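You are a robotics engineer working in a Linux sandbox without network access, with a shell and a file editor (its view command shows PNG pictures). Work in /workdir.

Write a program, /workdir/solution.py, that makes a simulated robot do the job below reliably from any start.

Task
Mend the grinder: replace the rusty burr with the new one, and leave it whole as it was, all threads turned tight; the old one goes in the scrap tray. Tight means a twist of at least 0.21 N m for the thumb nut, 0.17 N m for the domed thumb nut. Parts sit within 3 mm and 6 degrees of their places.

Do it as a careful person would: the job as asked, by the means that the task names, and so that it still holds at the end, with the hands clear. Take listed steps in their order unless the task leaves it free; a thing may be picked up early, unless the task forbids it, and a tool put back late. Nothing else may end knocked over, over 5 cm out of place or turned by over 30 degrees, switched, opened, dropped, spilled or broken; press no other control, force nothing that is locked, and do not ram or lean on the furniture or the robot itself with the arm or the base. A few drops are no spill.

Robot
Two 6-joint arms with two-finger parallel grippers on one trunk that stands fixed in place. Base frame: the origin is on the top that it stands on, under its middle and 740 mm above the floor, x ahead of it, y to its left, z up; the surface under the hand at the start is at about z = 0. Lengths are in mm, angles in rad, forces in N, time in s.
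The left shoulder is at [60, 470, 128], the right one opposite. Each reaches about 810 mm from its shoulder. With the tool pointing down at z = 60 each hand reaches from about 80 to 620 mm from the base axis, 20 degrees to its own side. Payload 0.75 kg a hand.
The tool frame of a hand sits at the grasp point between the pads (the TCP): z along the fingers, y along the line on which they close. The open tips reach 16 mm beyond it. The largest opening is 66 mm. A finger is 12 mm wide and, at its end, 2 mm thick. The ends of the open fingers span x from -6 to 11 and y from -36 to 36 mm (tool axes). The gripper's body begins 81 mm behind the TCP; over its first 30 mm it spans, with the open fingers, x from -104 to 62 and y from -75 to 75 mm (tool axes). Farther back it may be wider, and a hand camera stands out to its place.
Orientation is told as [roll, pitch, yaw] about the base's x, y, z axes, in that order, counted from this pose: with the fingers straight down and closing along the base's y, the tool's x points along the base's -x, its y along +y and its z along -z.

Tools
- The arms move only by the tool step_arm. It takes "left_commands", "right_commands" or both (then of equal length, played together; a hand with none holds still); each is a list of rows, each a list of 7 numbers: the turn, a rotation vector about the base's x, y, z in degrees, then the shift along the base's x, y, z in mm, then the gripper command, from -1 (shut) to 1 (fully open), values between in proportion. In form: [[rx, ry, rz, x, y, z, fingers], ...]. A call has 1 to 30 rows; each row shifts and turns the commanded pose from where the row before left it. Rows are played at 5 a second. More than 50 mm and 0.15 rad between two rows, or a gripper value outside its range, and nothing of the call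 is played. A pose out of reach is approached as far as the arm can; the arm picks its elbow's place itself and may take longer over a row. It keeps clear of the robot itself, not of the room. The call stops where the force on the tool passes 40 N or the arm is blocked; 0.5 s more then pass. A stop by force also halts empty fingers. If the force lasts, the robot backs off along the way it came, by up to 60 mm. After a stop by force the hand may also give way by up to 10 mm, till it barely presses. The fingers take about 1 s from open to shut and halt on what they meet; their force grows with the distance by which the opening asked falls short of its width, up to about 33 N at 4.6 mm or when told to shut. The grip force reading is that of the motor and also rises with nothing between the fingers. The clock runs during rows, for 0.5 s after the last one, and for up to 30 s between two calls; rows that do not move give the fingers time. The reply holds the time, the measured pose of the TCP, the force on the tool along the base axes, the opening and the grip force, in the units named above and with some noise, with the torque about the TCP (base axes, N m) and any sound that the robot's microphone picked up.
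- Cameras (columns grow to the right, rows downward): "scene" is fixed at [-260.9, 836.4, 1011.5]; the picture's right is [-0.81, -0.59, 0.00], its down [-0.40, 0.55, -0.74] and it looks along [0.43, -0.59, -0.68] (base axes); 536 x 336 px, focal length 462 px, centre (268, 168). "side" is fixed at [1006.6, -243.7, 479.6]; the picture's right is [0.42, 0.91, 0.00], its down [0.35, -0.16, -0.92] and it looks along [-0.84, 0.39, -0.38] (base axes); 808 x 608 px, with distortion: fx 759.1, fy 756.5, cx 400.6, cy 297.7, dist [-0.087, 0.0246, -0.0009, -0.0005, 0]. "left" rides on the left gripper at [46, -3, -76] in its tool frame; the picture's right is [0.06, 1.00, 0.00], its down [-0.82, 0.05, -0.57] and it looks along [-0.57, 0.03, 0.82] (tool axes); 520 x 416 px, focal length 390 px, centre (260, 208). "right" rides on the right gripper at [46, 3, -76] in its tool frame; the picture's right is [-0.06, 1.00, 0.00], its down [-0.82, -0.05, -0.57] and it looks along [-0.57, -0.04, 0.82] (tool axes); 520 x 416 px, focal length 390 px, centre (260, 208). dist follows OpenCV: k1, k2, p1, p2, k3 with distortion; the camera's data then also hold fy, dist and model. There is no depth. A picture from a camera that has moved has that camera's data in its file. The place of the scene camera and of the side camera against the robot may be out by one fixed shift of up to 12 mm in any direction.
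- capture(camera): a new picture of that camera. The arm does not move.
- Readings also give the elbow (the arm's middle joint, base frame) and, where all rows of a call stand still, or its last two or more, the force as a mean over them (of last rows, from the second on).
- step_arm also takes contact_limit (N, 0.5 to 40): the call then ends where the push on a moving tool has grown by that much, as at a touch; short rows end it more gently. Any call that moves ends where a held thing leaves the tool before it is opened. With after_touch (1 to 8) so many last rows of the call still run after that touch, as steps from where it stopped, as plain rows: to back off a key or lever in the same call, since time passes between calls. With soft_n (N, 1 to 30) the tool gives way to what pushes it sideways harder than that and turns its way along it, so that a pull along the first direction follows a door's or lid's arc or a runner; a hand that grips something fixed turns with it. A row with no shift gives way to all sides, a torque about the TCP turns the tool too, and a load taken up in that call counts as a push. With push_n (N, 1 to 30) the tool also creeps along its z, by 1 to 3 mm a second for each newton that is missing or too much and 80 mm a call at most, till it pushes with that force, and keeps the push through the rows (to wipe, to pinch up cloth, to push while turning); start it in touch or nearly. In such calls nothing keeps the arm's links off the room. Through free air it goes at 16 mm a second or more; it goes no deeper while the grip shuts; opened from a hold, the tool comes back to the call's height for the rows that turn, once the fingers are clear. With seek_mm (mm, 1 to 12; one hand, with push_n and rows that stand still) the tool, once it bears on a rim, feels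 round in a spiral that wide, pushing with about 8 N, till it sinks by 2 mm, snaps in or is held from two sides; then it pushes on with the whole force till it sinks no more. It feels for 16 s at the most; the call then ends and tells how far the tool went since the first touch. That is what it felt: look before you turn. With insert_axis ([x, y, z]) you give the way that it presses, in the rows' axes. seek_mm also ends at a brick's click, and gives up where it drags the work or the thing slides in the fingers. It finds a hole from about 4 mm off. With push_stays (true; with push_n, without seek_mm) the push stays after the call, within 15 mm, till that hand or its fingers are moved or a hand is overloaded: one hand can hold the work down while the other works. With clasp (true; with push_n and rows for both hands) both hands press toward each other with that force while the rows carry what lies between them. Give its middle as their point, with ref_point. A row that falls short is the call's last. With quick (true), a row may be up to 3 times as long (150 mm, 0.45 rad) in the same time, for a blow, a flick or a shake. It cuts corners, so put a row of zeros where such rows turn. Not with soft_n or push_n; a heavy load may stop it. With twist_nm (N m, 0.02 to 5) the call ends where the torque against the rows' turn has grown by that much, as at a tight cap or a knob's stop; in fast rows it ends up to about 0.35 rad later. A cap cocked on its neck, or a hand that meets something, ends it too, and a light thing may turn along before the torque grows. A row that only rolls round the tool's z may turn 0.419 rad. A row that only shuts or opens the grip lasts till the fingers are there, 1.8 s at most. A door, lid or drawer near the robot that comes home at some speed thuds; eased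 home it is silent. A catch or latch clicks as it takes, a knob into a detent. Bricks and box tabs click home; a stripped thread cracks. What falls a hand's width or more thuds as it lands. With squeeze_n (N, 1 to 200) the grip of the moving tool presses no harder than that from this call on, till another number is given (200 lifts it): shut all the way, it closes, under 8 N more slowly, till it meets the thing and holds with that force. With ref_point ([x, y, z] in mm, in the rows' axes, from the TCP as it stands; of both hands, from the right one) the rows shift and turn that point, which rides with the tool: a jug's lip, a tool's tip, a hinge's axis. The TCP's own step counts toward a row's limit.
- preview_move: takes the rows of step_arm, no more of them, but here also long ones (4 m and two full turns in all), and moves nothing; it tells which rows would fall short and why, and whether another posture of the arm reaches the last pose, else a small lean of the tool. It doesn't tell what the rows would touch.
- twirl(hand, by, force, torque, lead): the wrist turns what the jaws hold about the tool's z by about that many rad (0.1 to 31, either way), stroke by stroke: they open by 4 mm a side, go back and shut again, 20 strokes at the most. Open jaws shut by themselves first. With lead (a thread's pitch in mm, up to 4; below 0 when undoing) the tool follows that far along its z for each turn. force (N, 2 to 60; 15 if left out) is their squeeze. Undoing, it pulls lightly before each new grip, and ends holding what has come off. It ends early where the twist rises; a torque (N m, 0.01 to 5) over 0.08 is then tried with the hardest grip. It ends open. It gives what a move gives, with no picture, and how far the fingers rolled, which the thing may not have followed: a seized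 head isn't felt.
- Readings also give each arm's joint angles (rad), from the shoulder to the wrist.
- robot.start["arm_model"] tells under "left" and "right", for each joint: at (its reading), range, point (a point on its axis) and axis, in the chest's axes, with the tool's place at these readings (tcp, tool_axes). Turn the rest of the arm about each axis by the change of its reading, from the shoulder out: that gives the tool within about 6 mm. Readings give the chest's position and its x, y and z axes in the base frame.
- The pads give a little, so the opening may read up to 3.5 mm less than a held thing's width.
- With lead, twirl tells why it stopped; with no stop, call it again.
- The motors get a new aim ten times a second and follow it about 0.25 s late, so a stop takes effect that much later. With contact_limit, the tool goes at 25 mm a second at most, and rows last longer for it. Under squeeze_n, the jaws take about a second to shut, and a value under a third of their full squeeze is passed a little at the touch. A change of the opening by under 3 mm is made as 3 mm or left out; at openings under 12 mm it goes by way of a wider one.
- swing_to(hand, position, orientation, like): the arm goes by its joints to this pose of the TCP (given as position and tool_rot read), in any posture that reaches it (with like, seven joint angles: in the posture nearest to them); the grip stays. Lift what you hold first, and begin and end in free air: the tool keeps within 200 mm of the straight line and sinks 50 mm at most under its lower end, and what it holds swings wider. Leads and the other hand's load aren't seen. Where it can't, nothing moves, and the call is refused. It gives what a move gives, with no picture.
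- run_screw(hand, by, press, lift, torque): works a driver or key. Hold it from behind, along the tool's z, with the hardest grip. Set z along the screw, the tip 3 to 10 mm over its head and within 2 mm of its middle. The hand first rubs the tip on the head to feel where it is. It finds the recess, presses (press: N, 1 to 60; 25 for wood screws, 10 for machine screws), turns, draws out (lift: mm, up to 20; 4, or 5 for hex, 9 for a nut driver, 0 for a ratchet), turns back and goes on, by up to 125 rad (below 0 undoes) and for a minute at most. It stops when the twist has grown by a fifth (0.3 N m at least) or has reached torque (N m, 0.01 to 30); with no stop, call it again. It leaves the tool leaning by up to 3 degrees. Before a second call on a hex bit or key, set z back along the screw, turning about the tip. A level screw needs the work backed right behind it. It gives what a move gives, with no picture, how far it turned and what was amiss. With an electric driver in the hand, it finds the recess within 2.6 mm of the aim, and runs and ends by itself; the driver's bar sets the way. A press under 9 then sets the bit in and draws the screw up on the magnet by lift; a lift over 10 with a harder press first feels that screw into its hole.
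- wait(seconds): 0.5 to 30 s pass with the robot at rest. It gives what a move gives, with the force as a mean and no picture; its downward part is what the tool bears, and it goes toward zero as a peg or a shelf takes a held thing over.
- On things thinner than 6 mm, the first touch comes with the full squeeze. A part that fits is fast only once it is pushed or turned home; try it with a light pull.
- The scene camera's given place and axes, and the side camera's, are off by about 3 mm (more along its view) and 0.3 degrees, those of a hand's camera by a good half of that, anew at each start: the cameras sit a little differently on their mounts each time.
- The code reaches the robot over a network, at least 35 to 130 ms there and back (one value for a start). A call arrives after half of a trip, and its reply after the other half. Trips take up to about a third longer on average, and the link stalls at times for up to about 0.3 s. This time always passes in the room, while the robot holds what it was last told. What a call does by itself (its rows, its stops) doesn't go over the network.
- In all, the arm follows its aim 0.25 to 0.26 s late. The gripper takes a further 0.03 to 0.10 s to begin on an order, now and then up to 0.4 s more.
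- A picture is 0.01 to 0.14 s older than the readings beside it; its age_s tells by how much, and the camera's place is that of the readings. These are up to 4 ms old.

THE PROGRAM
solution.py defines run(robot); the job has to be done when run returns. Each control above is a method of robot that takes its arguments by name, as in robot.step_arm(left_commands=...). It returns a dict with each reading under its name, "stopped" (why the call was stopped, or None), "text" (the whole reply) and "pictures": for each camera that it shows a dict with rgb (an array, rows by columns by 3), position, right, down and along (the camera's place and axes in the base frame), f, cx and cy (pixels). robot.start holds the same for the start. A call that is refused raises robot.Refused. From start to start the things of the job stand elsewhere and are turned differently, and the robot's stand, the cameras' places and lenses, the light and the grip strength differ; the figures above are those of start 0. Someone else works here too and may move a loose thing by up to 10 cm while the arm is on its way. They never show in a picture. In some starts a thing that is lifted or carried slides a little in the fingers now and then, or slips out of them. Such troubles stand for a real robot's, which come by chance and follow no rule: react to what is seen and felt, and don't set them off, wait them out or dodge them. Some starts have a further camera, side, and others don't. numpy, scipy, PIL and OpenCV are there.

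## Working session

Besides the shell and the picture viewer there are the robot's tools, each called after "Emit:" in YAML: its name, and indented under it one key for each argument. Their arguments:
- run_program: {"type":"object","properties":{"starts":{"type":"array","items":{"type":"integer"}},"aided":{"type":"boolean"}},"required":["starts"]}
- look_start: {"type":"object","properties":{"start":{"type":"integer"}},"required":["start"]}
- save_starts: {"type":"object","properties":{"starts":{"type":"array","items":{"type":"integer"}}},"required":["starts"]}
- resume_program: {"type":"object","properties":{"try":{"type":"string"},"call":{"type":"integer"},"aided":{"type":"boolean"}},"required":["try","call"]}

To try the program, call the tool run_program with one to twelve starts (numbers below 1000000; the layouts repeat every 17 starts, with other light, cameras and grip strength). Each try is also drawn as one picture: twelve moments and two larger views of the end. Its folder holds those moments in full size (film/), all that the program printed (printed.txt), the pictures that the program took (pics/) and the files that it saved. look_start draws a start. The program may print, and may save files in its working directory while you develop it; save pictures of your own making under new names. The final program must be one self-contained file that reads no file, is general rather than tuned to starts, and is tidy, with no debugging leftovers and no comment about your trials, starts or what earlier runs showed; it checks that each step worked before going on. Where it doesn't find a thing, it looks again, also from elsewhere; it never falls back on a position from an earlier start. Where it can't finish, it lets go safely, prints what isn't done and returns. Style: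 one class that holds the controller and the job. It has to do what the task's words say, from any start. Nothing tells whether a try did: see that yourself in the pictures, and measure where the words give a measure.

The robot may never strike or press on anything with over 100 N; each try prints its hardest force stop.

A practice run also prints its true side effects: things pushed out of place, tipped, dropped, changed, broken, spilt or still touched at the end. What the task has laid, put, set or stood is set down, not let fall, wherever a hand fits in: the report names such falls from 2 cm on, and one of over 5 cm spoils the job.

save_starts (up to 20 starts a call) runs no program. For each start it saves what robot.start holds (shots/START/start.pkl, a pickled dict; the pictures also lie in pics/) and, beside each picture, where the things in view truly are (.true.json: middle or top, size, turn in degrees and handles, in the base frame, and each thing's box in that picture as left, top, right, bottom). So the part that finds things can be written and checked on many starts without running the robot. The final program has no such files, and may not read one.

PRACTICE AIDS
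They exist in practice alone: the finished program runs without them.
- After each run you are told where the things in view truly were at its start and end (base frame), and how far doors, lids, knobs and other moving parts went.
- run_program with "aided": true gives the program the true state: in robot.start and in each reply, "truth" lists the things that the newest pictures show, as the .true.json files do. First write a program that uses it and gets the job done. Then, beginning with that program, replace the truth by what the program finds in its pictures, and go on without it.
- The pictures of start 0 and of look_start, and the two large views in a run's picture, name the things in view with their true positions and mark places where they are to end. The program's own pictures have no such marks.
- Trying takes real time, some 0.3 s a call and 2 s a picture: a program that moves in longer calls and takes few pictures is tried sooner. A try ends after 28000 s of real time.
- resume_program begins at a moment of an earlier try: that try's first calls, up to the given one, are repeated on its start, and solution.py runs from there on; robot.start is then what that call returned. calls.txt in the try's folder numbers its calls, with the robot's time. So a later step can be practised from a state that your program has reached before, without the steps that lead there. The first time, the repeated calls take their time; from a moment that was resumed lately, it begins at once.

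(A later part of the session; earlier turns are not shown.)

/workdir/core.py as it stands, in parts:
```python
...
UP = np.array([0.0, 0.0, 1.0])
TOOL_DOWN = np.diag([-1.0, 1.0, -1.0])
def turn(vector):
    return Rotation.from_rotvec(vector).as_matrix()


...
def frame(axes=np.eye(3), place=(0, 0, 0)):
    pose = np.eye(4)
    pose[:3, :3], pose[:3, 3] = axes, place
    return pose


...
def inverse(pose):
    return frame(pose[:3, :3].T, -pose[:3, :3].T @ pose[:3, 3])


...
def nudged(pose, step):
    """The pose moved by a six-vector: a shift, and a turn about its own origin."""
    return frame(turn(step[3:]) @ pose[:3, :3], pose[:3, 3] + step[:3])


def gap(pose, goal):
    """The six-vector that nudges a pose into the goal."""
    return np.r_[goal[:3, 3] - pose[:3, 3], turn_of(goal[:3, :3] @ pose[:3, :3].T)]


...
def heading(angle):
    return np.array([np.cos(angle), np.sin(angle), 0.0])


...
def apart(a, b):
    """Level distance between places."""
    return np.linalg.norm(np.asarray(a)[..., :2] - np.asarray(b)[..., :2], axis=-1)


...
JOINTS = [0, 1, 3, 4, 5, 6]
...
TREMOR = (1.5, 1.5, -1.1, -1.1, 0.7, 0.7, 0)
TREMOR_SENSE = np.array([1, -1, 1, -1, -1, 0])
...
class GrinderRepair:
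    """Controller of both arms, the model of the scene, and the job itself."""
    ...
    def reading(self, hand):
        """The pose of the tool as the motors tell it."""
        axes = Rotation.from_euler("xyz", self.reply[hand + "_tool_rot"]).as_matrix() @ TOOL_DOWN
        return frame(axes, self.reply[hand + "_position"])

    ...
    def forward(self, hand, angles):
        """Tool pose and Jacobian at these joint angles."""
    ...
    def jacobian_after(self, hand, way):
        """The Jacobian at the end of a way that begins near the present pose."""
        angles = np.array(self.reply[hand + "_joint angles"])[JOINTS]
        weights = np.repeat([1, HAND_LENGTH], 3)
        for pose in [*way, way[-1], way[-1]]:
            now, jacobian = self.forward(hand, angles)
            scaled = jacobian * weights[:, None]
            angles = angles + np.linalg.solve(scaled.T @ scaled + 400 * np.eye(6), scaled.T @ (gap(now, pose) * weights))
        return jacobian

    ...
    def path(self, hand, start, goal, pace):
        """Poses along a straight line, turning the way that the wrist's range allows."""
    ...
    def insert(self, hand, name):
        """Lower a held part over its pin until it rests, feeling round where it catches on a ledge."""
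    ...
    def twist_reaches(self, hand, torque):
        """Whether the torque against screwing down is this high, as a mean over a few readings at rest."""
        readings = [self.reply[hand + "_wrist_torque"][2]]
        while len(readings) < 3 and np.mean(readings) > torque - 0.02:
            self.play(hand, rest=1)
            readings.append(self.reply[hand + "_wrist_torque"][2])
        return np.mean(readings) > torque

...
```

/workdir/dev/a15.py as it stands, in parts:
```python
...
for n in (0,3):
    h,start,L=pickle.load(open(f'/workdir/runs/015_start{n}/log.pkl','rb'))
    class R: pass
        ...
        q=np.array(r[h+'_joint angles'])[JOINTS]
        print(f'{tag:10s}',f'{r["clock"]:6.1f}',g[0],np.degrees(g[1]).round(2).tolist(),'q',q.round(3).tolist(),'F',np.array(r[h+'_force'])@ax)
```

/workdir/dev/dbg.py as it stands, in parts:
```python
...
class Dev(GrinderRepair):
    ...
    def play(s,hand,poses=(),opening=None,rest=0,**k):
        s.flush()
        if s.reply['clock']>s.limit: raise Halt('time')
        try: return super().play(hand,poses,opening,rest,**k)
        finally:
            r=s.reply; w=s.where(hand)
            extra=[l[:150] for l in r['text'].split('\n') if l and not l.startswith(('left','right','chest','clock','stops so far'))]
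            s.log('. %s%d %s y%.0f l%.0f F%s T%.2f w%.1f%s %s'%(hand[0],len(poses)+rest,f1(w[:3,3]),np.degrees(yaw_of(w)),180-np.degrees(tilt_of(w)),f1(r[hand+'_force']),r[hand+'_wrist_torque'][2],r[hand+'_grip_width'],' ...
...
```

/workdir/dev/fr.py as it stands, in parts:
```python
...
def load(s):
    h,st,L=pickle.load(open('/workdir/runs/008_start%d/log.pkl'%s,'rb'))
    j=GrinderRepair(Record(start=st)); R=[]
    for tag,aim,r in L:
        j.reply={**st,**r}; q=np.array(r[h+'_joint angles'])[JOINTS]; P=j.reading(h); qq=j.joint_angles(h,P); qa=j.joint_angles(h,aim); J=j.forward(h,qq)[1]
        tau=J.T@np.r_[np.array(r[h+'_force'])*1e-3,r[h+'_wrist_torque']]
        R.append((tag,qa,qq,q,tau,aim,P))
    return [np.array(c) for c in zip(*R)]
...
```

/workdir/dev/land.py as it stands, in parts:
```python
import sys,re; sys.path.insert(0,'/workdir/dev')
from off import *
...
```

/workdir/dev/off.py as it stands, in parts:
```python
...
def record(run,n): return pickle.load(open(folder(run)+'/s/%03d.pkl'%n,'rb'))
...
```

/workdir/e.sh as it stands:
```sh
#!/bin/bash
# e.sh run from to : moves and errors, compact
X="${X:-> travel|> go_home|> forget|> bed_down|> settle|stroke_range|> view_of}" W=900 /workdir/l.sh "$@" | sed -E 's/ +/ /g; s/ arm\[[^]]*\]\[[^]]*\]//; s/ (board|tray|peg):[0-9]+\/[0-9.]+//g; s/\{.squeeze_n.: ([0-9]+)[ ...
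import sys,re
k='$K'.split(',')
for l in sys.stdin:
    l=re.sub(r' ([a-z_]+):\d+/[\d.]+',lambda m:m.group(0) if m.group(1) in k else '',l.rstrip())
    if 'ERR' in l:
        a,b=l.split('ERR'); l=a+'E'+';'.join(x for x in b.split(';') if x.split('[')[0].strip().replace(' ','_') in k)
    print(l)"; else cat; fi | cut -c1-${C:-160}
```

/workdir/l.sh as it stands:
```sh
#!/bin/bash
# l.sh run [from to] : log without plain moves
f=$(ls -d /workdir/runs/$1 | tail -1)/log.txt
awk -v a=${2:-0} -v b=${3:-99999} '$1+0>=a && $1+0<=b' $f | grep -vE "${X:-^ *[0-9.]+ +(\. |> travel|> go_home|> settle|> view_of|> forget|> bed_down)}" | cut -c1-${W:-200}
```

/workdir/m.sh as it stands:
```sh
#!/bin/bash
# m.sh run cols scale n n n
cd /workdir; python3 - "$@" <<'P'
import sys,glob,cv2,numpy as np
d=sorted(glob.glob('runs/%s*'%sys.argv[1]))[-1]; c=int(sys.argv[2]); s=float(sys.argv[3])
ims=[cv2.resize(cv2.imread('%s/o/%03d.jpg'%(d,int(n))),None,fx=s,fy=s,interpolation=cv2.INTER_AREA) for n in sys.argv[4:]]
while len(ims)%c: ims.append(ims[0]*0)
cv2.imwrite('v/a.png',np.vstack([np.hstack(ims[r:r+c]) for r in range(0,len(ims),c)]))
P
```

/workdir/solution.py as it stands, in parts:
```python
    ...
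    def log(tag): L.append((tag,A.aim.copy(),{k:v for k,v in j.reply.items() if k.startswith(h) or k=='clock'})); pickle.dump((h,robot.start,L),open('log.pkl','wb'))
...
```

```bash
cd /workdir && grep -n "====\|SETBACK" runs/014_start13/log.txt | cut -c1-150; X='> travel|> go_home|> forget|> bed_down|stroke_range|> view_of' K=crank C=200 ./e.sh 014_start13 278 345 | head -60;  ./m.sh 014_start13 3 0.65 31 32 33 34 35 36
```

```text
4:   0.0 ==== step 0 call 0 wall 1 cpu 1: find
87: 104.3 ==== step 1 call 30 wall 170 cpu 21: off dome
198: 259.1 ==== step 2 call 105 wall 574 cpu 25: off crank
239: 301.3   !! SETBACK the crank isn't where it was
279: 343.3 ==== step 3 call 141 wall 717 cpu 36: on crank
285: 343.3  !! SETBACK no grip brings the crank to its place
299: 350.7  !! SETBACK no grip brings the crank to its place
 280.1 . l10 [374.5 168.7 185.2] y-8 l0 F[-4.4 4.9 -5.2] T-0.06 w20.5 miss[0.1 0.3 -0.2][0.0 0.1 -0.1]
 282.7 . l10 [373.0 168.1 196.0] y-8 l0 F[-5.4 5.8 -5.5] T0.02 w20.5 miss[-1.4 -0.3 -1.2][-0.0 -0.0 -0.2]
 282.7 < bring = left
 282.7 > set_down(left, crank, _)
 282.7 #32 l crank:137/0.81 E crank[3.0 0.5 2.2] y1.2 t2/6
 291.3 . l34 [215.0 140.0 63.1] y-121 l2 F[-0.6 2.5 -1.4] T-0.01 w20.5 miss[-1.7 3.9 1.7][0.4 0.2 -0.0]
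 291.3 #33 l crank:148/0.88 E crank[-0.2 1.2 1.4] y0.5 t0/4
 294.2 . l11 [216.6 132.9 38.4] y-120 l1 F[3.8 -7.9 4.1] T-0.01 w20.5 miss[0.0 -3.1 2.0][-0.7 -0.0 -0.3]
 294.2 > sink(left, _, -16)
 296.8 . l10 [216.7 135.6 32.1] y-120 l2 F[-1.7 1.3 4.9] T0.00 w20.5 miss[0.1 -0.5 5.2][-0.5 -0.1 -0.2]
 296.8 < sink = False
 296.8 > let_go(left, crank, None)
 297.7 . l1 [216.5 136.2 32.0] y-120 l2 F[0.5 -2.7 -0.3] T0.03 w20.5
 298.7 . l1 [216.8 136.4 32.0] y-120 l2 F[-0.4 -2.3 -2.0] T-0.01 w35.5
 301.3 . l10 [216.9 138.9 45.5] y-120 l2 F[0.8 0.3 -2.9] T0.00 w35.5 miss[0.1 2.5 -2.5][0.5 0.0 0.1]
 301.3 > follow(_, crank)
 301.3 match crank n=1 reach 4 0.0s: 0.11[234.2 167.3 29.9]
 301.3 match crank n=11 reach 64 0.1s: 0.23[227.1 170.2 29.9] 0.21[226.1 170.7 29.9] 0.21[224.8 171.4 29.9]
 301.3 #34 l crank:118/0.27
 301.3 !! SETBACK the crank isn't where it was
 301.3 > recover()
 301.3 > put_away(left)
 301.3 > lower_away(left)
 301.3 > back_off(left)
 302.5 . l1 [216.3 139.1 44.9] y-120 l2 F[-2.0 3.5 -2.3] T-0.02 w35.5
 303.3 . l1 [216.4 139.0 45.1] y-120 l2 F[-1.7 3.4 -2.4] T-0.04 w35.5
 306.1 . l11 [216.5 137.9 60.8] y-120 l2 F[-0.8 1.3 -2.0] T-0.01 w35.5 miss[-0.0 -0.8 1.1][0.0 0.3 0.2]
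 309.6 . l15 [216.6 136.4 205.0] y-120 l2 F[0.0 1.0 -3.2] T0.00 w35.5 miss[0.1 -2.3 -0.0][0.2 0.1 0.0]
 309.6 > search(crank, [227.7 169.9 29.8])
 315.9 . l24 [171.5 240.6 239.8] y-64 l1 F[3.0 -2.7 2.3] T-0.07 w66.0 miss[1.6 -1.8 6.2][-1.1 -0.5 -0.0]
 315.9 match crank n=2880 reach 44 6.9s: 0.46[372.7 163.5 22.6] 0.46[400.4 139.2 100.6] 0.45[159.7 66.8 10.6]
 315.9 match crank n=60 reach 6 0.1s: 0.46[218.3 179.0 22.6] 0.46[218.8 179.0 22.6] 0.45[161.0 221.2 10.6]
 315.9 > examine(crank, [216.5 140.0 22.6])
 315.9 #35 l E
 326.6 . l14 [201.9 207.5 140.7] y-61 l0 F[1.4 -1.4 1.8] T-0.01 w66.0 miss[-2.4 2.8 -0.5][0.1 0.2 0.3]
 326.6 match crank n=288 reach 44 1.1s: 0.38[217.4 178.4 22.6] 0.31[192.2 182.1 22.6] 0.27[222.5 176.2 22.6]
 326.6 match crank n=60 reach 6 0.1s: 0.37[217.4 178.4 22.6] 0.37[185.6 188.5 22.6] 0.31[193.4 186.4 22.6]
 326.6 #36 l crank:152/0.76 E crank[-1.2 1.5 2.9] y-15.5 t82/80
 333.4 . l23 [186.7 183.7 144.1] y-10 l1 F[0.1 0.5 -1.3] T-0.03 w66.0 miss[-1.2 -1.0 -1.5][0.0 -0.5 -0.1]
 333.4 #37 l crank:156/0.78 E crank[-0.8 0.8 1.3] y-16.1 t82/80
 342.3 . l37 [230.2 206.2 144.1] y-113 l1 F[-2.2 2.5 -0.8] T-0.02 w66.0 miss[1.4 0.5 0.2][0.6 0.7 0.0]
 342.3 < examine = True
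 342.3 < search = True
 342.3 #38 l crank:147/0.62 E crank[-0.3 0.7 0.8] y-16.4 t82/80
 343.3 . l1 [230.0 207.1 143.9] y-113 l1 F[-0.7 2.8 -1.4] T-0.03 w66.0
 343.3 ==== step 3 call 141 wall 717 cpu 36: on crank
 343.3 > bring(crank, _)
 343.3 plan crank 0.0s: none
 343.3 plan crank 0.0s: none
 343.3 plan crank 0.0s: none
 343.3 plan crank 0.0s: none
 343.3 !! SETBACK no grip brings the crank to its place
 343.3 > recover()
 343.3 > put_away(left)
 343.3 > lower_away(left)
 343.3 > back_off(left)
 344.1 . l1 [230.0 207.0 144.1] y-113 l1 F[-2.5 3.6 -3.7] T0.02 w66.0
```

View /workdir/v/a.png

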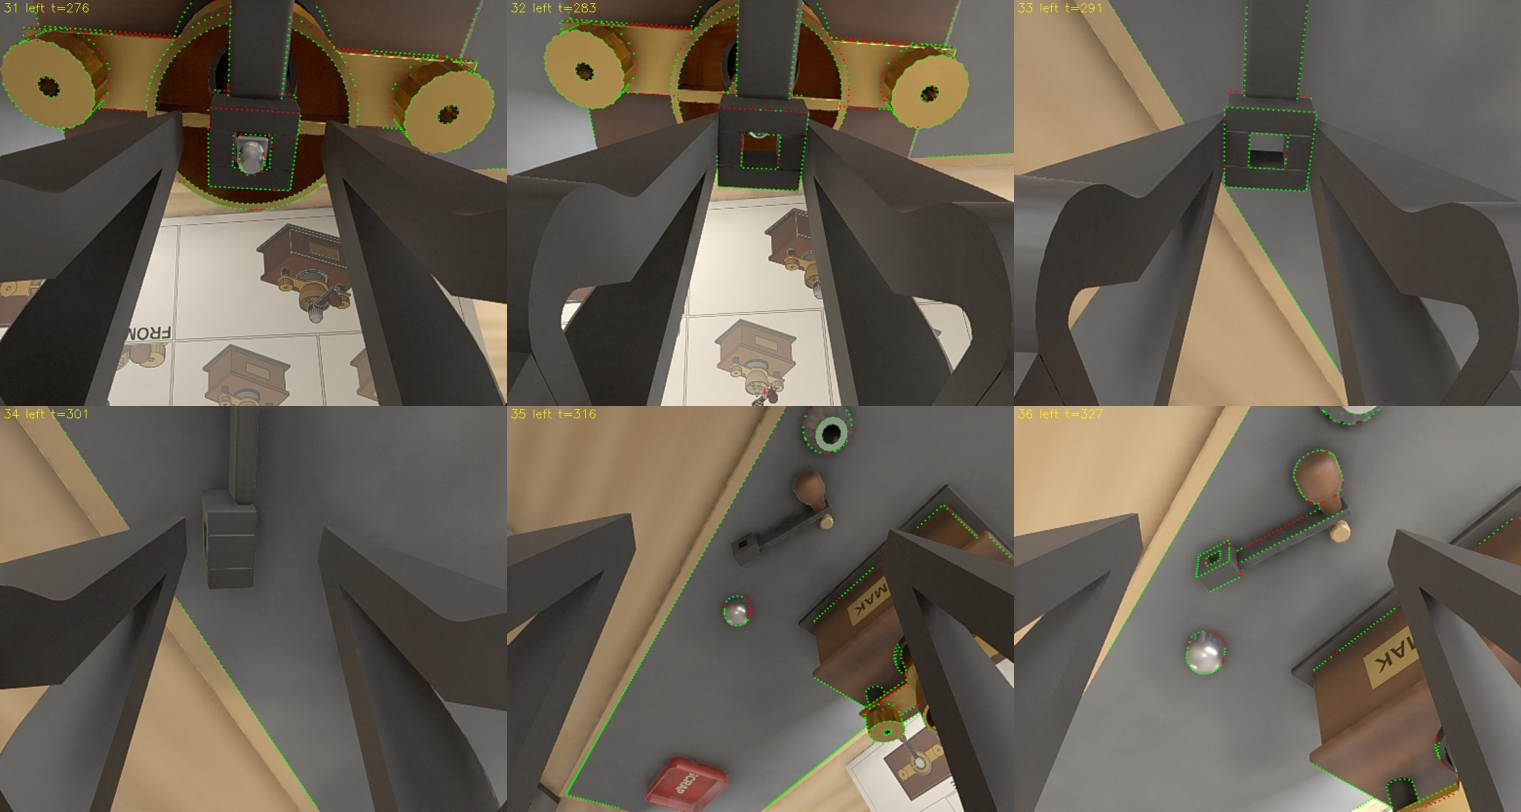

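```bash
cd /workdir && W=170 ./l.sh 014_start13 40 105 | sed -E 's/ arm\[[^]]*\]\[[^]]*\]//; s/ +/ /g' | cut -c1-150; python3 - <<'E'
import sys; sys.path.insert(0,'dev')
from off import *
for s in (0,1,2,3,5,6,7,9,10,11,13,15):
    r=record('014_start%d'%s,14); t=r['after']['things']; b=t['board'][1]
    T={}
    for n in range(3,15): T.update({a['name']:a for a in record('014_start%d'%s,n)['truth'] or ()})
    print(s,'peg',t['peg'][2],(inverse(b)@t['peg'][1])[:2,3] if t['peg'][2] else '', t['peg'][1][:2,3],'burr',t['new burr'][1][:2,3],'board',b[:2,3],T.get('grey work board',{}).get('centre'),'body',t['body'][1][:2,3])
E
```

```text
 40.1 #5 l body:146/0.75 ring:13/0.62 hopper:175/0.70 first_nut:60/0.87 second_nut:62/0.84 crank:92/0.71 domed_nut:44/0.87 ERR body
 49.0 < examine = True
 49.0 < search = True
 49.0 #6 l body:154/0.90 ring:13/0.49 hopper:157/0.92 first_nut:49/0.91 second_nut:52/0.87 crank:70/0.94 domed_nut:45/0.92 ERR body[
 63.9 #7 r body:135/0.77 ring:23/0.52 hopper:150/0.79 first_nut:26/0.87 second_nut:78/0.89 crank:65/0.82 domed_nut:46/0.92 ERR body[1
 68.8 > find_board()
 68.8 #8 r body:147/0.80 ring:23/0.66 hopper:128/0.90 second_nut:64/0.90 crank:111/0.77 domed_nut:50/0.93 ERR body[0.9 2.2 -0.0] y0
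 79.0 match board n=216 reach 36 0.4s: 0.66[323.1 12.0 12.0] 0.65[314.8 12.8 12.0] 0.63[306.9 13.3 12.0]
 79.0 match board n=20 reach 8 0.0s: 0.66[323.1 12.0 12.0] 0.66[334.9 11.3 12.0] 0.66[320.7 11.3 12.0]
 79.0 > search(new burr, [270.1 243.0 12.0])
 79.0 #9 l body:36/0.60 hopper:5/0.26 first_nut:5/0.25 board:56/0.93 ERR body[1.0 2.5 -0.0] y0.5
 84.2 match new burr n=17 reach 44 0.4s: 0.55[216.2 256.0 25.0] 0.21[324.3 149.3 24.9] 0.20[332.6 189.3 25.0]
 84.2 match new burr n=16 reach 6 0.0s: 0.55[216.2 256.0 25.0] 0.23[317.7 107.5 25.0] 0.17[325.9 147.5 24.9]
 84.2 > examine(new burr, [216.2 256.0 12.0])
 84.2 #10 l board:63/0.88 body:164/0.63 ring:30/0.66 hopper:124/0.65 first_nut:57/0.59 second_nut:26/0.60 crank:83/0.63 domed_nut:2
 88.1 match new burr n=130 reach 44 0.6s: 0.57[216.9 255.1 25.0] 0.45[214.4 253.1 28.7] 0.45[213.2 257.9 28.7]
 88.1 match new burr n=60 reach 6 0.1s: 0.56[216.0 254.4 25.0] 0.46[214.4 253.1 28.7] 0.46[217.7 255.8 28.7]
 88.1 #11 l board:27/0.87 body:129/0.71 ring:42/0.58 hopper:25/0.45 first_nut:8/0.36 new_burr:93/0.86 ERR body[2.6 0.9 -0.0] y0.3; 
 94.4 #12 l board:123/0.95 body:150/0.65 new_burr:93/0.87 ring:49/0.54 hopper:34/0.56 ERR body[3.1 1.5 -0.0] y0.2; new burr[-1.6 1.6
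 103.2 < examine = True
 103.2 < search = True
 103.2 #13 l board:87/0.96 body:22/0.85 new_burr:90/0.82 ERR body[3.5 1.1 -0.0] y0.2
 104.3 ==== step 1 call 30 wall 170 cpu 21: off dome
 104.3 > unscrew(domed nut)
 104.3 > stroke_range(left, domed nut)
 104.3 < stroke_range = (-2.75,2.75)
 104.3 > approach(left, domed nut, _, 25)
0 peg False  [0. 0.] burr [252.87 348.54] board [335.16  63.99] [331.0, 63.0, 10.0] body [306.89 -10.2 ]
1 peg False  [0. 0.] burr [213.06 163.08] board [337.11  84.75] [335.0, 80.0, 10.0] body [401.27  36.09]
2 peg False  [0. 0.] burr [277.04 279.55] board [319.83  56.67] [321.0, 59.0, 10.0] body [343.63 100.38]
3 peg False  [0. 0.] burr [277.05 227.25] board [316.57  51.5 ] [317.0, 49.0, 10.0] body [368.5   72.62]
5 peg False  [0. 0.] burr [178.   254.66] board [338.04  34.02] [335.0, 30.0, 10.0] body [344.34  91.93]
6 peg False  [0. 0.] burr [175.11 323.9 ] board [318.09 100.41] [321.0, 95.0, 10.0] body [343.55 149.26]
7 peg False  [0. 0.] burr [207.24 129.55] board [304.69  -5.59] [312.0, 1.0, 10.0] body [349.56  95.36]
9 peg False  [0. 0.] burr [194.   317.86] board [333.52  74.96] [335.0, 80.0, 10.0] body [296.09  22.47]
10 peg False  [0. 0.] burr [168.68 208.97] board [319.62 -12.34] [316.0, -14.0, 10.0] body [326.98 -36.15]
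11 peg False  [0. 0.] burr [183.32 284.73] board [337.61  81.62] [335.0, 80.0, 10.0] body [266.42  43.43]
13 peg False  [0. 0.] burr [217.95 254.51] board [322.83   6.58] [323.0, 0.0, 10.0] body [372.33 167.54]
15 peg False  [0. 0.] burr [205.92 155.64] board [317.23  15.04] [320.0, 14.0, 10.0] body [333.35 -36.68]
```

```bash
cd /workdir && grep -n "====\|SETBACK" runs/014_start1/log.txt runs/014_start10/log.txt| cut -c1-150; X='> travel|> go_home|> forget|> bed_down|stroke_range|> view_of|match' K=body,domed_nut C=150 ./e.sh 014_start1 0 9999 | awk '/off dome/{f=1} f' | head -64
```

```text
runs/014_start1/log.txt:4:   0.0 ==== step 0 call 0 wall 0 cpu 1: find
runs/014_start1/log.txt:108: 112.3 ==== step 1 call 34 wall 176 cpu 23: off dome
runs/014_start1/log.txt:173: 207.3  !! SETBACK the fingers have missed the domed nut
runs/014_start1/log.txt:575: 648.9 ==== step 2 call 230 wall 869 cpu 54: off crank
runs/014_start1/log.txt:588: 656.4    !! SETBACK the crank isn't where it was
runs/014_start10/log.txt:4:   0.0 ==== step 0 call 0 wall 1 cpu 1: find
runs/014_start10/log.txt:86:  92.5 ==== step 1 call 27 wall 156 cpu 21: off nut
runs/014_start10/log.txt:270: 327.8 ==== step 2 call 158 wall 784 cpu 25: on nut
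runs/014_start10/log.txt:431: 556.4    !! SETBACK the hand has met something
runs/014_start10/log.txt:496: 613.9 ==== step 3 call 325 wall 1551 cpu 31: withdraw the left hand
runs/014_start10/log.txt:499: 619.7 ==== step 4 call 326 wall 1556 cpu 31: withdraw the right hand
 112.3 ==== step 1 call 34 wall 176 cpu 23: off dome
 112.3 > unscrew(domed nut)
 112.3 > approach(left, domed nut, _, 25)
 118.1 . l25 [404.4 31.4 219.7] y-120 l11 F[10.2 -13.3 7.2] T0.07 w34.0 miss[4.3 -6.6 -12.6][0.9 0.7 -0.1]
 118.1 #17 l body:100/0.86 domed_nut:59/0.75 E body[3.3 -0.4 0.0] y-1.4; domed nut[3.4 -0.5 0.4] t0/0
 120.8 . l9 [397.1 39.6 221.7] y-120 l9 F[-5.0 6.3 -4.1] T0.05 w34.0 miss[-2.1 2.5 4.3][-0.1 0.1 0.2]
 120.8 #18 l body:111/0.89 domed_nut:71/0.90 E body[3.1 -0.1 0.0] y-1.4; domed nut[3.2 -0.2 0.4] t0/0
 123.6 . l10 [396.9 39.3 203.2] y-121 l7 F[4.1 -5.6 3.0] T0.01 w34.0 miss[-2.3 2.3 1.7][-0.1 -0.3 -0.1]
 123.6 #19 l body:118/0.90 domed_nut:81/0.91 E body[3.0 0.1 0.0] y-1.3; domed nut[3.1 -0.1 0.5] t0/0
 126.3 . l9 [400.8 37.6 187.2] y-120 l4 F[-0.6 -0.2 -0.9] T0.04 w34.0 miss[1.4 0.7 -0.2][0.1 0.1 0.2]
 126.3 > settle(left, [399.3 36.9 187.5], 1.00, 1.50)
 126.3 #20 l body:126/0.91 domed_nut:90/0.89 E body[2.9 0.1 0.0] y-1.3; domed nut[3.0 0.0 0.5] t0/0
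 128.8 . l8 [397.8 38.0 189.8] y-121 l5 F[-8.8 10.7 -5.8] T-0.06 w34.0 miss[-1.5 1.1 2.3][-0.2 -0.1 0.0]
 131.0 . l8 [399.1 37.5 185.7] y-121 l4 F[9.3 -12.2 6.4] T0.01 w34.0 miss[-0.2 0.6 -1.8][0.0 0.2 0.1]
 133.2 . l8 [400.0 36.7 191.5] y-121 l5 F[-5.1 6.9 -4.0] T-0.03 w34.0 miss[0.7 -0.2 4.0][-0.2 -0.2 0.0]
 134.2 . l1 [399.2 36.8 192.5] y-121 l5 F[-0.3 0.3 2.1] T-0.02 w23.7 sq200
 136.2 . l7 [400.7 37.3 192.4] y16 l5 F[6.3 -5.9 10.3] T-0.09 w23.5
 138.4 . l7 [398.8 35.8 195.1] y-120 l5 F[-3.5 4.7 -0.3] T0.00 w33.6
 138.4 > settle(left, [399.3 36.9 187.5], 1.00, 1.50)
 140.6 . l8 [396.7 34.1 190.8] y-121 l5 F[0.8 -0.6 1.2] T0.06 w33.6 miss[-2.5 -2.8 3.3][-0.4 -0.2 -0.1]
 142.9 . l8 [399.6 36.5 178.8] y-121 l4 F[5.9 -7.4 1.2] T0.00 w33.6 miss[0.3 -0.4 -8.7][0.5 0.3 -0.0]
 145.1 . l8 [400.7 37.9 187.7] y-121 l4 F[3.0 -3.7 2.1] T0.02 w33.6 miss[1.4 1.0 0.2][0.2 -0.2 0.1]
 146.1 . l1 [400.3 37.8 187.6] y-121 l4 F[7.0 -8.9 6.8] T0.03 w23.9 sq200
 148.1 . l7 [398.6 36.3 186.4] y16 l5 F[-0.2 -2.0 0.4] T-0.03 w23.9
 150.3 . l7 [399.0 37.8 194.4] y-119 l5 F[-3.8 4.6 -0.7] T0.00 w33.8
 150.3 > settle(left, [399.3 36.9 187.5], 1.00, 1.50)
 152.4 . l8 [400.5 38.0 186.6] y-120 l4 F[8.9 -11.9 6.1] T-0.01 w33.8 miss[1.2 1.1 -0.9][-0.1 0.1 0.2]
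 154.8 . l8 [399.6 36.7 190.2] y-121 l5 F[-8.4 11.3 -7.4] T-0.03 w33.8 miss[0.3 -0.2 2.7][-0.3 -0.2 -0.1]
 156.9 . l8 [398.4 35.5 192.5] y-121 l5 F[3.8 -6.8 4.4] T0.03 w33.8 miss[-0.9 -1.4 5.0][-0.5 -0.1 0.0]
 158.2 . l1 [398.9 36.2 192.8] y-121 l5 F[9.2 -11.7 12.7] T-0.01 w23.9 sq18
 160.2 . l7 [399.5 37.2 192.0] y16 l6 F[-2.5 6.2 0.5] T-0.04 w24.1
 162.4 . l7 [396.7 36.8 194.9] y-119 l5 F[-12.2 16.4 -8.0] T0.02 w34.0
 162.4 > settle(left, [399.2 37.0 187.9], 1.00, 1.50)
 162.4 #21 l body:118/0.90 domed_nut:85/0.94 E body[2.8 0.2 0.0] y-1.3; domed nut[2.9 0.1 -0.2] t0/0
 164.8 . l8 [398.7 38.3 187.6] y-121 l4 F[-1.1 -0.3 -0.3] T-0.03 w34.0 miss[-0.5 1.4 -0.3][0.2 0.1 -0.1]
 167.0 . l8 [399.9 36.6 185.2] y-121 l4 F[-7.1 10.3 -6.3] T0.01 w34.0 miss[0.7 -0.3 -2.7][0.3 0.1 -0.0]
 169.2 . l8 [400.1 35.9 190.2] y-121 l5 F[3.5 -4.0 3.0] T0.00 w34.0 miss[0.9 -1.0 2.3][-0.2 -0.2 0.1]
 170.6 . l1 [398.9 35.6 189.5] y-121 l5 F[2.8 -4.5 4.6] T-0.01 w24.1 sq18
 172.7 . l7 [400.6 36.9 188.5] y16 l5 F[4.1 -5.4 5.3] T-0.05 w24.4
 174.9 . l7 [398.7 37.6 191.1] y-120 l5 F[-3.2 4.1 -1.3] T0.00 w34.2
 174.9 > settle(left, [399.2 37.0 188.3], 1.00, 1.50)
 177.3 . l8 [397.3 37.5 180.1] y-121 l4 F[-5.5 7.7 -6.5] T-0.03 w34.2 miss[-1.9 0.5 -8.1][0.8 0.5 0.0]
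 179.5 . l8 [399.4 35.0 187.9] y-121 l5 F[9.0 -13.2 5.9] T0.07 w34.2 miss[0.2 -2.0 -0.3][-0.3 -0.3 -0.1]
 181.7 . l8 [399.2 36.9 189.2] y-121 l5 F[0.1 0.2 -0.3] T0.02 w34.2 miss[-0.0 -0.0 1.0][-0.1 0.0 0.0]
 183.1 . l1 [400.1 37.4 188.4] y-121 l5 F[12.3 -16.3 11.0] T0.01 w23.9 sq18
 185.1 . l7 [398.9 36.5 188.5] y16 l5 F[4.1 -7.7 2.9] T0.00 w24.1
 187.2 . l7 [399.9 38.0 195.6] y-119 l5 F[-10.3 13.6 -7.1] T-0.01 w34.0
 187.2 > settle(left, [399.2 37.0 188.6], 1.00, 1.50)
 189.4 . l8 [401.0 38.5 189.6] y-120 l4 F[-0.8 1.2 -1.5] T0.01 w34.0 miss[1.8 1.6 1.0][0.1 0.0 0.2]
 191.6 . l8 [399.9 37.1 185.6] y-121 l4 F[6.4 -10.6 3.4] T0.02 w34.0 miss[0.7 0.2 -3.0][0.2 0.2 -0.1]
 193.8 . l8 [401.1 37.1 189.6] y-121 l4 F[4.6 -7.1 2.6] T0.02 w34.0 miss[1.9 0.2 1.0][0.1 -0.1 0.0]
 195.2 . l1 [400.1 37.6 189.5] y-121 l4 F[9.6 -13.9 10.3] T0.05 w24.1 sq18
 197.1 . l7 [398.3 36.1 188.4] y16 l5 F[12.0 -16.4 9.1] T-0.02 w24.1
 199.3 . l7 [397.1 37.2 195.9] y-119 l5 F[4.9 -6.4 4.8] T-0.01 w34.0
 199.3 > settle(left, [399.2 37.0 189.2], 1.00, 1.50)
 199.3 #22 l body:118/0.89 domed_nut:85/0.93 E body[2.8 0.2 0.0] y-1.2; domed nut[2.9 0.1 0.1] t0/0
 201.8 . l8 [397.4 37.8 194.9] y-121 l5 F[3.3 -4.0 3.0] T0.02 w34.0 miss[-1.9 0.8 5.7][-0.4 -0.4 -0.1]
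 204.0 . l8 [397.4 37.2 193.7] y-120 l5 F[-11.9 14.7 -8.1] T-0.03 w34.0 miss[-1.9 0.2 4.5][-0.5 -0.2 0.2]
 206.2 . l8 [400.0 35.0 180.1] y-121 l3 F[6.3 -9.6 2.7] T-0.01 w34.0 miss[0.7 -2.0 -9.1][0.8 0.7 -0.1]
 207.3 . l1 [398.5 35.1 179.1] y-121 l3 F[5.1 -8.3 0.9] T0.03 w28.3 sq18
 207.3 !! SETBACK the fingers have missed the domed nut
 207.3 > recover()
 207.3 > put_away(left)
 207.3 > lower_away(left)
```

```bash
cd /workdir && cat > dev/a15b.py <<'E'
import sys,pickle; sys.path.insert(0,'/workdir')
from core import *
np.set_printoptions(precision=1,suppress=True,linewidth=200)
for n in (0,3):
    h,start,L=pickle.load(open(f'/workdir/runs/015_start{n}/log.pkl','rb'))
    class R: pass
    R.start=start; j=GrinderRepair(R); A=j.arms[h]
    print('==',n,h); X=[]
    for tag,aim,r in L:
        if not tag.startswith(('land','swing')): continue
        j.reply=dict(start,**r); q=np.array(r[h+'_joint angles'])[JOINTS]
        f,J=j.forward(h,q); off=gap(j.reading(h),f); tgt=nudged(aim,off); qa=q.copy(); W=np.repeat([1,200.],3)
        for _ in range(30):
            now,Jn=j.forward(h,qa); qa=qa+np.linalg.solve(Jn*W[:,None],gap(now,tgt)*W)
        tau=J.T@np.r_[np.array(r[h+'_force'])/1000,r[h+'_wrist_torque']]
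        X.append((tag,(q-qa)*1000,tau,off))
    for tag,d,tau,off in X: print(f'{tag:10s}','dq',d[[1,2,4]],'tau',tau[[1,2,4]].round(2).tolist(),'fkoff',off[:3])
E
python3 dev/a15b.py | cut -c1-110 | head -42
```

```text
== 0 right
swing      dq [30.5  4.   0.5] tau [-2.26, -3.82, -3.08] fkoff [0.1 0.5 0. ]
swingroll  dq [32.6  4.1  0.4] tau [-2.43, -4.24, -3.45] fkoff [-0.2  0.5 -0.3]
swingroll  dq [30.4 11.  -2.4] tau [-0.67, -1.88, -1.8] fkoff [0.  0.5 0.2]
swingroll  dq [30.3 10.4 -3.5] tau [-2.81, -4.49, -3.53] fkoff [ 0.1  0.4 -0. ]
swingroll  dq [30.1  6.5  3.4] tau [2.31, 2.79, 1.85] fkoff [-0.1  0.2  0.2]
swing      dq [ 22.8  25.  -14.8] tau [-2.4, -4.26, -3.46] fkoff [-0.1  0.1 -0.3]
land545    dq [23.5 15.  -9.3] tau [0.45, -0.19, -0.51] fkoff [ 0.3 -0.2 -0.1]
land545    dq [21.6 12.3 -1.6] tau [1.72, 2.83, 1.43] fkoff [0.1 0.2 0.4]
land545    dq [21.8  8.7  0.2] tau [-0.2, -0.74, -0.52] fkoff [ 0.1 -0.3 -1. ]
land545    dq [26.1  7.   1.7] tau [1.73, 2.66, 1.25] fkoff [-0.1  0.2 -0.1]
land545    dq [25.   7.7 -2.3] tau [0.44, -0.07, -0.34] fkoff [-0.3 -0.1  0.1]
land545    dq [22.8  7.2  0.6] tau [1.04, 1.61, 0.67] fkoff [-0.5 -0.3 -0. ]
land545    dq [23.8 11.  -3.6] tau [-1.42, -3.61, -2.24] fkoff [-0.1 -0.2  0.3]
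land545    dq [22.3 11.9 -2.3] tau [1.05, 0.85, 0.11] fkoff [ 0.  -0.3 -0.2]
land575    dq [18.1  5.9  4.8] tau [2.01, 3.58, 2.45] fkoff [-0.3 -0.2  0.2]
land575    dq [18.7 11.  -3.1] tau [-1.24, -2.07, -1.33] fkoff [ 0.4 -0.7  0.3]
land575    dq [23.3 11.9 -4.5] tau [-0.24, -0.68, -0.63] fkoff [ 0.1 -0.7  0.8]
land575    dq [27.1  8.3 -3.9] tau [-1.99, -3.75, -2.58] fkoff [ 0.1 -0.3 -0.4]
land575    dq [23.2 15.4 -7.7] tau [-2.15, -4.15, -2.9] fkoff [-0.3 -0.2 -0.4]
land575    dq [27.1 11.  -2.6] tau [-1.71, -3.21, -2.26] fkoff [-0.4  0.1 -0.4]
land575    dq [30.1  7.7 -2.3] tau [-1.48, -3.59, -2.76] fkoff [-0.1  0.4  0.3]
land575    dq [22.2 10.5 -1.6] tau [0.07, -0.16, -0.2] fkoff [-0.1  0.2  0.2]
land592    dq [28.  17.5 -8.3] tau [-2.31, -4.26, -3.51] fkoff [ 0.1 -0.2  0.2]
land592    dq [ 21.   28.1 -14.7] tau [-2.41, -4.17, -3.42] fkoff [-0.2 -0.1  0. ]
land592    dq [ 23.7  23.5 -11. ] tau [-1.39, -3.82, -3.57] fkoff [0.1 0.4 0.2]
land592    dq [18.2 21.4 -9.9] tau [-1.61, -2.45, -1.79] fkoff [ 0.3 -0.   0.1]
land592    dq [19.9 16.1 -7.8] tau [0.05, -0.51, -0.72] fkoff [ 0.1 -0.3 -0. ]
land592    dq [26.6 14.2 -4.6] tau [-0.95, -2.57, -2.36] fkoff [-0.  -0.2  0.2]
land592    dq [24.7 11.8 -1.8] tau [-2.05, -3.57, -2.98] fkoff [-0.1 -0.   0.3]
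land592    dq [21.9 18.2 -7.8] tau [-1.71, -3.57, -3.0] fkoff [-0.5 -0.3  0.3]
land599    dq [ 19.3  35.  -16.1] tau [0.75, 0.56, 0.16] fkoff [ 0.1 -0.  -0.1]
land599    dq [ 16.   31.5 -14.1] tau [1.87, 2.16, 1.47] fkoff [-0.2  0.  -0.8]
land599    dq [ 19.8  24.6 -12. ] tau [-2.52, -3.95, -3.29] fkoff [-0.3  0.3 -0.6]
land599    dq [13.8 25.2 -8.5] tau [2.9, 3.77, 2.94] fkoff [-0.   0.   0.1]
land599    dq [ 19.2  25.8 -13.3] tau [-1.97, -2.96, -2.54] fkoff [ 0.1 -0.3 -0.8]
land599    dq [27.3 12.9 -5.9] tau [-2.5, -4.05, -3.53] fkoff [-0.1  0.   0.4]
land599    dq [29.6 13.  -3.2] tau [-1.62, -3.02, -2.79] fkoff [0.2 0.2 0.6]
land599    dq [26.5 21.5 -8.3] tau [-1.82, -3.22, -3.19] fkoff [ 0.   0.  -0.6]
== 3 left
swing      dq [40.4  2.8 -5.1] tau [-2.04, -4.33, -3.86] fkoff [-0.2  0.2 -0.1]
swingroll  dq [42.1  9.6 -4.4] tau [-1.77, -4.52, -4.24] fkoff [-0.   0.2 -0.5]
```

```bash
cd /workdir && cat > solution.py <<'E'
import sys; sys.path.insert(0,'/workdir/dev')
from dbg import *
def run(robot):
    j=GrinderRepair(robot); L=[]; n=int(os.getcwd().split('start')[-1]); rng=np.random.default_rng(n)
    h='left' if n%2 else 'right'; A=j.arms[h]; sg=-1 if h=='left' else 1
    def log(tag): L.append((tag,A.aim.copy(),{k:v for k,v in j.reply.items() if k.startswith(h) or k=='clock'})); pickle.dump((h,robot.start,L),open('log.pkl','wb'))
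    def ik(pose):
        q=np.array(j.reply[h+'_joint angles'])[JOINTS]; W=np.repeat([1,200.],3)
        for _ in range(20):
            now,J=j.forward(h,q); J=J*W[:,None]; q=q+np.linalg.solve(J.T@J+25*np.eye(6),J.T@(gap(now,pose)*W))
        return q
    def tremor(aim,wave=TREMOR,scale=(1,1,1,1,1,1),add=(0,0,0,0,0,0)):
        q=ik(aim); band=np.array([3,5+.031*apart(aim[:3,3],A.shoulder),8,3,4.5,4])*1e-3*scale*TREMOR_SENSE+np.array(add)*1e-3; f0=j.forward(h,q)[0]
        return [nudged(aim,gap(f0,j.forward(h,q+w*band)[0])) for w in wave]
    def spot(stretch,z=210): return frame(turn(sg*.05*UP)@TOOL_DOWN,A.shoulder*(1,1,0)+np.sqrt(stretch**2-(z+72)**2)*heading(sg*.05)+z*UP)
    g=A.aim; e=Rotation.from_matrix(g[:3,:3]@TOOL_DOWN.T).as_euler('xyz')
    j.reply=robot.swing_to(hand=h,position=g[:3,3].tolist(),orientation=e.tolist(),like=list(j.reply[h+'_joint angles'])); log('swung')
    j.play(h,j.path(h,A.aim,spot(593),30))
    V=dict(base=lambda t:tremor(t),dwell=lambda t:[t]*3+tremor(t),slow=lambda t:tremor(t,np.repeat((1.5,-1.1,.7,0),3)),
           elbow=lambda t:tremor(t,scale=(1,1,2.5,1,2,1)),none=lambda t:tremor(t,scale=(1,1,0,1,0,1)),
           fine=lambda t:tremor(t,(1.5,1.5,-1.3,-1.3,1.1,1.1,-.9,-.9,.7,.7,-.5,-.5,0)),
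           soft=lambda t:tremor(t,(.8,1.5,1.5,.6,-.3,-1.1,-1.1,-.2,.7,.7,0)),
           back=lambda t:tremor(t,scale=(1,1,-1,1,-1,1)))
    for k in range(12):
        for name in rng.permutation(list(V)):
            t=nudged(spot(593),np.r_[rng.uniform(-1,1,2),rng.uniform(-4,4),rng.uniform(-.003,.003,3)]); j.play(h,[t]+V[name](t)); log(name)
E
```

```text
(no output)
```

Emit:
run_program:
  starts: [0,3,10,11]

```text
start 0: the program ran to its end; ended at 263 s after 98 calls; force stops 0; side effects: none; picture: runs/016_start0/film.png
truly, at the start (base frame, mm): spice grinder body middle [303.0, -10.0, 92.0], turned -91.0 degrees; new burr middle [251.0, 347.0, 25.0], turned -138.0 degrees; grinding ring middle [303.0, -10.0, 100.0], turned -91.0 degrees; grinder hopper middle [303.0, -10.0, 130.0], turned -91.0 degrees; grinder crank middle [268.0, -10.0, 172.0], turned -91.0 degrees; thumb nut middle [304.0, 54.0, 122.0], turned -91.0 degrees; thumb nut middle [302.0, -74.0, 122.0], turned -91.0 degrees; domed thumb nut middle [303.0, -10.0, 176.0], turned -89.0 degrees; rusty burr middle [303.0, -10.0, 103.0], turned -91.0 degrees; sumac scrap top [336.0, -187.0, 16.0], turned -89.0 degrees; scrap tray middle [336.0, -187.0, 22.0], turned -89.0 degrees; red t-shirt middle [361.0, 608.0, 38.0], its own corners (two of the hem, then the upper outer ends) [[361.0, 534.0, 1.0], [347.0, 607.0, 1.0], [454.0, 661.0, 1.0], [276.0, 558.0, 1.0]], the middle of its top edge [370.0, 687.0, 7.0], 19% lying open; grey work board middle [331.0, 63.0, 10.0], turned -89.0 degrees
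truly, at the end (base frame, mm): spice grinder body middle [303.0, -10.0, 92.0], turned -91.0 degrees; new burr middle [251.0, 347.0, 25.0], turned -138.0 degrees; grinding ring middle [303.0, -10.0, 100.0], turned -91.0 degrees; grinder hopper middle [303.0, -10.0, 130.0], turned -91.0 degrees; grinder crank middle [268.0, -10.0, 172.0], turned -91.0 degrees; thumb nut middle [304.0, 54.0, 122.0], turned -91.0 degrees; thumb nut middle [302.0, -74.0, 122.0], turned -91.0 degrees; domed thumb nut middle [303.0, -10.0, 176.0], turned -89.0 degrees; sumac scrap top [336.0, -187.0, 16.0], turned -89.0 degrees; pepper mill middle [805.0, -440.0, 230.0], turned -90.0 degrees; red t-shirt middle [361.0, 608.0, 38.0], its own corners (two of the hem, then the upper outer ends) [[361.0, 534.0, 1.0], [347.0, 607.0, 1.0], [454.0, 661.0, 1.0], [276.0, 558.0, 1.0]], the middle of its top edge [370.0, 687.0, 7.0], 19% lying open; balsamic bottle middle [905.0, -410.0, 284.0], turned -10.0 degrees; butter dish lid middle [865.0, -220.0, 184.0], turned 6.0 degrees; butter dish middle [865.0, -220.0, 148.0], turned 6.0 degrees; scrap tray middle [336.0, -187.0, 22.0], turned -89.0 degrees

start 3: the program ran to its end; ended at 259 s after 98 calls; force stops 0; side effects: none; picture: runs/016_start3/film.png
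truly, at the start (base frame, mm): spice grinder body middle [366.0, 74.0, 92.0], turned -75.0 degrees; new burr middle [275.0, 225.0, 25.0], turned -144.0 degrees; grinding ring middle [366.0, 74.0, 100.0], turned -75.0 degrees; grinder hopper middle [366.0, 74.0, 130.0], turned -75.0 degrees; grinder crank middle [332.0, 65.0, 172.0], turned -75.0 degrees; thumb nut middle [350.0, 136.0, 122.0], turned -75.0 degrees; thumb nut middle [383.0, 12.0, 122.0], turned -75.0 degrees; domed thumb nut middle [366.0, 74.0, 176.0], turned -75.0 degrees; rusty burr middle [366.0, 74.0, 103.0], turned -75.0 degrees; sumac scrap top [314.0, -201.0, 16.0], turned -91.0 degrees; scrap tray middle [314.0, -201.0, 22.0], turned -91.0 degrees; grey work board middle [317.0, 49.0, 10.0], turned -91.0 degrees; leaflet middle [607.0, 90.0, 133.0], turned -90.0 degrees
truly, at the end (base frame, mm): spice grinder body middle [366.0, 74.0, 92.0], turned -75.0 degrees; new burr middle [275.0, 225.0, 25.0], turned -144.0 degrees; grinding ring middle [366.0, 74.0, 100.0], turned -75.0 degrees; grinder hopper middle [366.0, 74.0, 130.0], turned -75.0 degrees; grinder crank middle [332.0, 65.0, 172.0], turned -75.0 degrees; thumb nut middle [350.0, 136.0, 122.0], turned -75.0 degrees; thumb nut middle [383.0, 12.0, 122.0], turned -75.0 degrees; domed thumb nut middle [366.0, 74.0, 176.0], turned -75.0 degrees; rusty burr middle [366.0, 74.0, 103.0], turned -75.0 degrees; sumac scrap top [314.0, -201.0, 16.0], turned -91.0 degrees; scrap tray middle [314.0, -201.0, 22.0], turned -91.0 degrees; grey work board middle [317.0, 49.0, 10.0], turned -91.0 degrees; leaflet middle [607.0, 90.0, 133.0], turned -90.0 degrees

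start 10: the program ran to its end; ended at 258 s after 98 calls; force stops 0; side effects: none; picture: runs/016_start10/film.png
truly, at the start (base frame, mm): spice grinder body middle [322.0, -34.0, 92.0], turned -88.0 degrees; new burr middle [163.0, 209.0, 25.0], turned -18.0 degrees; grinding ring middle [322.0, -34.0, 100.0], turned -88.0 degrees; grinder hopper middle [322.0, -34.0, 130.0], turned -88.0 degrees; grinder crank middle [287.0, -35.0, 172.0], turned -88.0 degrees; thumb nut middle [320.0, 30.0, 122.0], turned -88.0 degrees; thumb nut middle [324.0, -98.0, 122.0], turned -88.0 degrees; domed thumb nut middle [322.0, -34.0, 176.0], turned -88.0 degrees; rusty burr middle [322.0, -34.0, 103.0], turned -88.0 degrees; sumac scrap top [324.0, -264.0, 16.0], turned -88.0 degrees; scrap tray middle [324.0, -264.0, 22.0], turned -88.0 degrees; grey work board middle [316.0, -14.0, 10.0], turned -88.0 degrees; leaflet middle [605.0, -5.0, 133.0], turned -90.0 degrees
truly, at the end (base frame, mm): spice grinder body middle [322.0, -34.0, 92.0], turned -88.0 degrees; new burr middle [163.0, 209.0, 25.0], turned -18.0 degrees; grinding ring middle [322.0, -34.0, 100.0], turned -88.0 degrees; grinder hopper middle [322.0, -34.0, 130.0], turned -88.0 degrees; grinder crank middle [287.0, -35.0, 172.0], turned -88.0 degrees; thumb nut middle [320.0, 30.0, 122.0], turned -88.0 degrees; thumb nut middle [324.0, -98.0, 122.0], turned -88.0 degrees; domed thumb nut middle [322.0, -34.0, 176.0], turned -88.0 degrees; rusty burr middle [322.0, -34.0, 103.0], turned -88.0 degrees; sumac scrap top [324.0, -264.0, 16.0], turned -88.0 degrees; pepper mill middle [805.0, -540.0, 230.0], turned -90.0 degrees; butter dish lid middle [865.0, -320.0, 184.0],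 turned 6.0 degrees; butter dish middle [865.0, -320.0, 148.0], turned 6.0 degrees; grey work board middle [316.0, -14.0, 10.0], turned -88.0 degrees; balsamic bottle middle [905.0, -510.0, 284.0], turned -10.0 degrees; scrap tray middle [324.0, -264.0, 22.0], turned -88.0 degrees

start 11: the program ran to its end; ended at 261 s after 98 calls; force stops 0; side effects: none; picture: runs/016_start11/film.png
truly, at the start (base frame, mm): spice grinder body middle [263.0, 46.0, 92.0], turned -94.0 degrees; new burr middle [182.0, 284.0, 25.0], turned -96.0 degrees; grinding ring middle [263.0, 46.0, 100.0], turned -94.0 degrees; grinder hopper middle [263.0, 46.0, 130.0], turned -94.0 degrees; grinder crank middle [228.0, 48.0, 172.0], turned -94.0 degrees; thumb nut middle [267.0, 110.0, 122.0], turned -94.0 degrees; thumb nut middle [259.0, -18.0, 122.0], turned -94.0 degrees; domed thumb nut middle [263.0, 46.0, 176.0], turned -93.0 degrees; rusty burr middle [263.0, 46.0, 103.0], turned -94.0 degrees; sumac scrap top [335.0, -170.0, 16.0], turned -90.0 degrees; scrap tray middle [335.0, -170.0, 22.0], turned -90.0 degrees; grey work board middle [335.0, 80.0, 10.0], turned -90.0 degrees; leaflet middle [605.0, 95.0, 133.0], turned -90.0 degrees
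truly, at the end (base frame, mm): spice grinder body middle [263.0, 46.0, 92.0], turned -94.0 degrees; new burr middle [182.0, 284.0, 25.0], turned -96.0 degrees; grinding ring middle [263.0, 46.0, 100.0], turned -94.0 degrees; grinder hopper middle [263.0, 46.0, 130.0], turned -94.0 degrees; grinder crank middle [228.0, 48.0, 172.0], turned -94.0 degrees; thumb nut middle [267.0, 110.0, 122.0], turned -94.0 degrees; thumb nut middle [259.0, -18.0, 122.0], turned -94.0 degrees; domed thumb nut middle [263.0, 46.0, 176.0], turned -93.0 degrees; rusty burr middle [263.0, 46.0, 103.0], turned -94.0 degrees; sumac scrap top [335.0, -170.0, 16.0], turned -90.0 degrees; scrap tray middle [335.0, -170.0, 22.0], turned -90.0 degrees; red t-shirt middle [360.0, 608.0, 38.0], its own corners (two of the hem, then the upper outer ends) [[361.0, 534.0, 1.0], [347.0, 607.0, 1.0], [454.0, 661.0, 1.0], [276.0, 558.0, 1.0]], the middle of its top edge [370.0, 687.0, 7.0], 19% lying open; grey work board middle [335.0, 80.0, 10.0], turned -90.0 degrees; leaflet middle [605.0, 95.0, 133.0], turned -90.0 degrees
```

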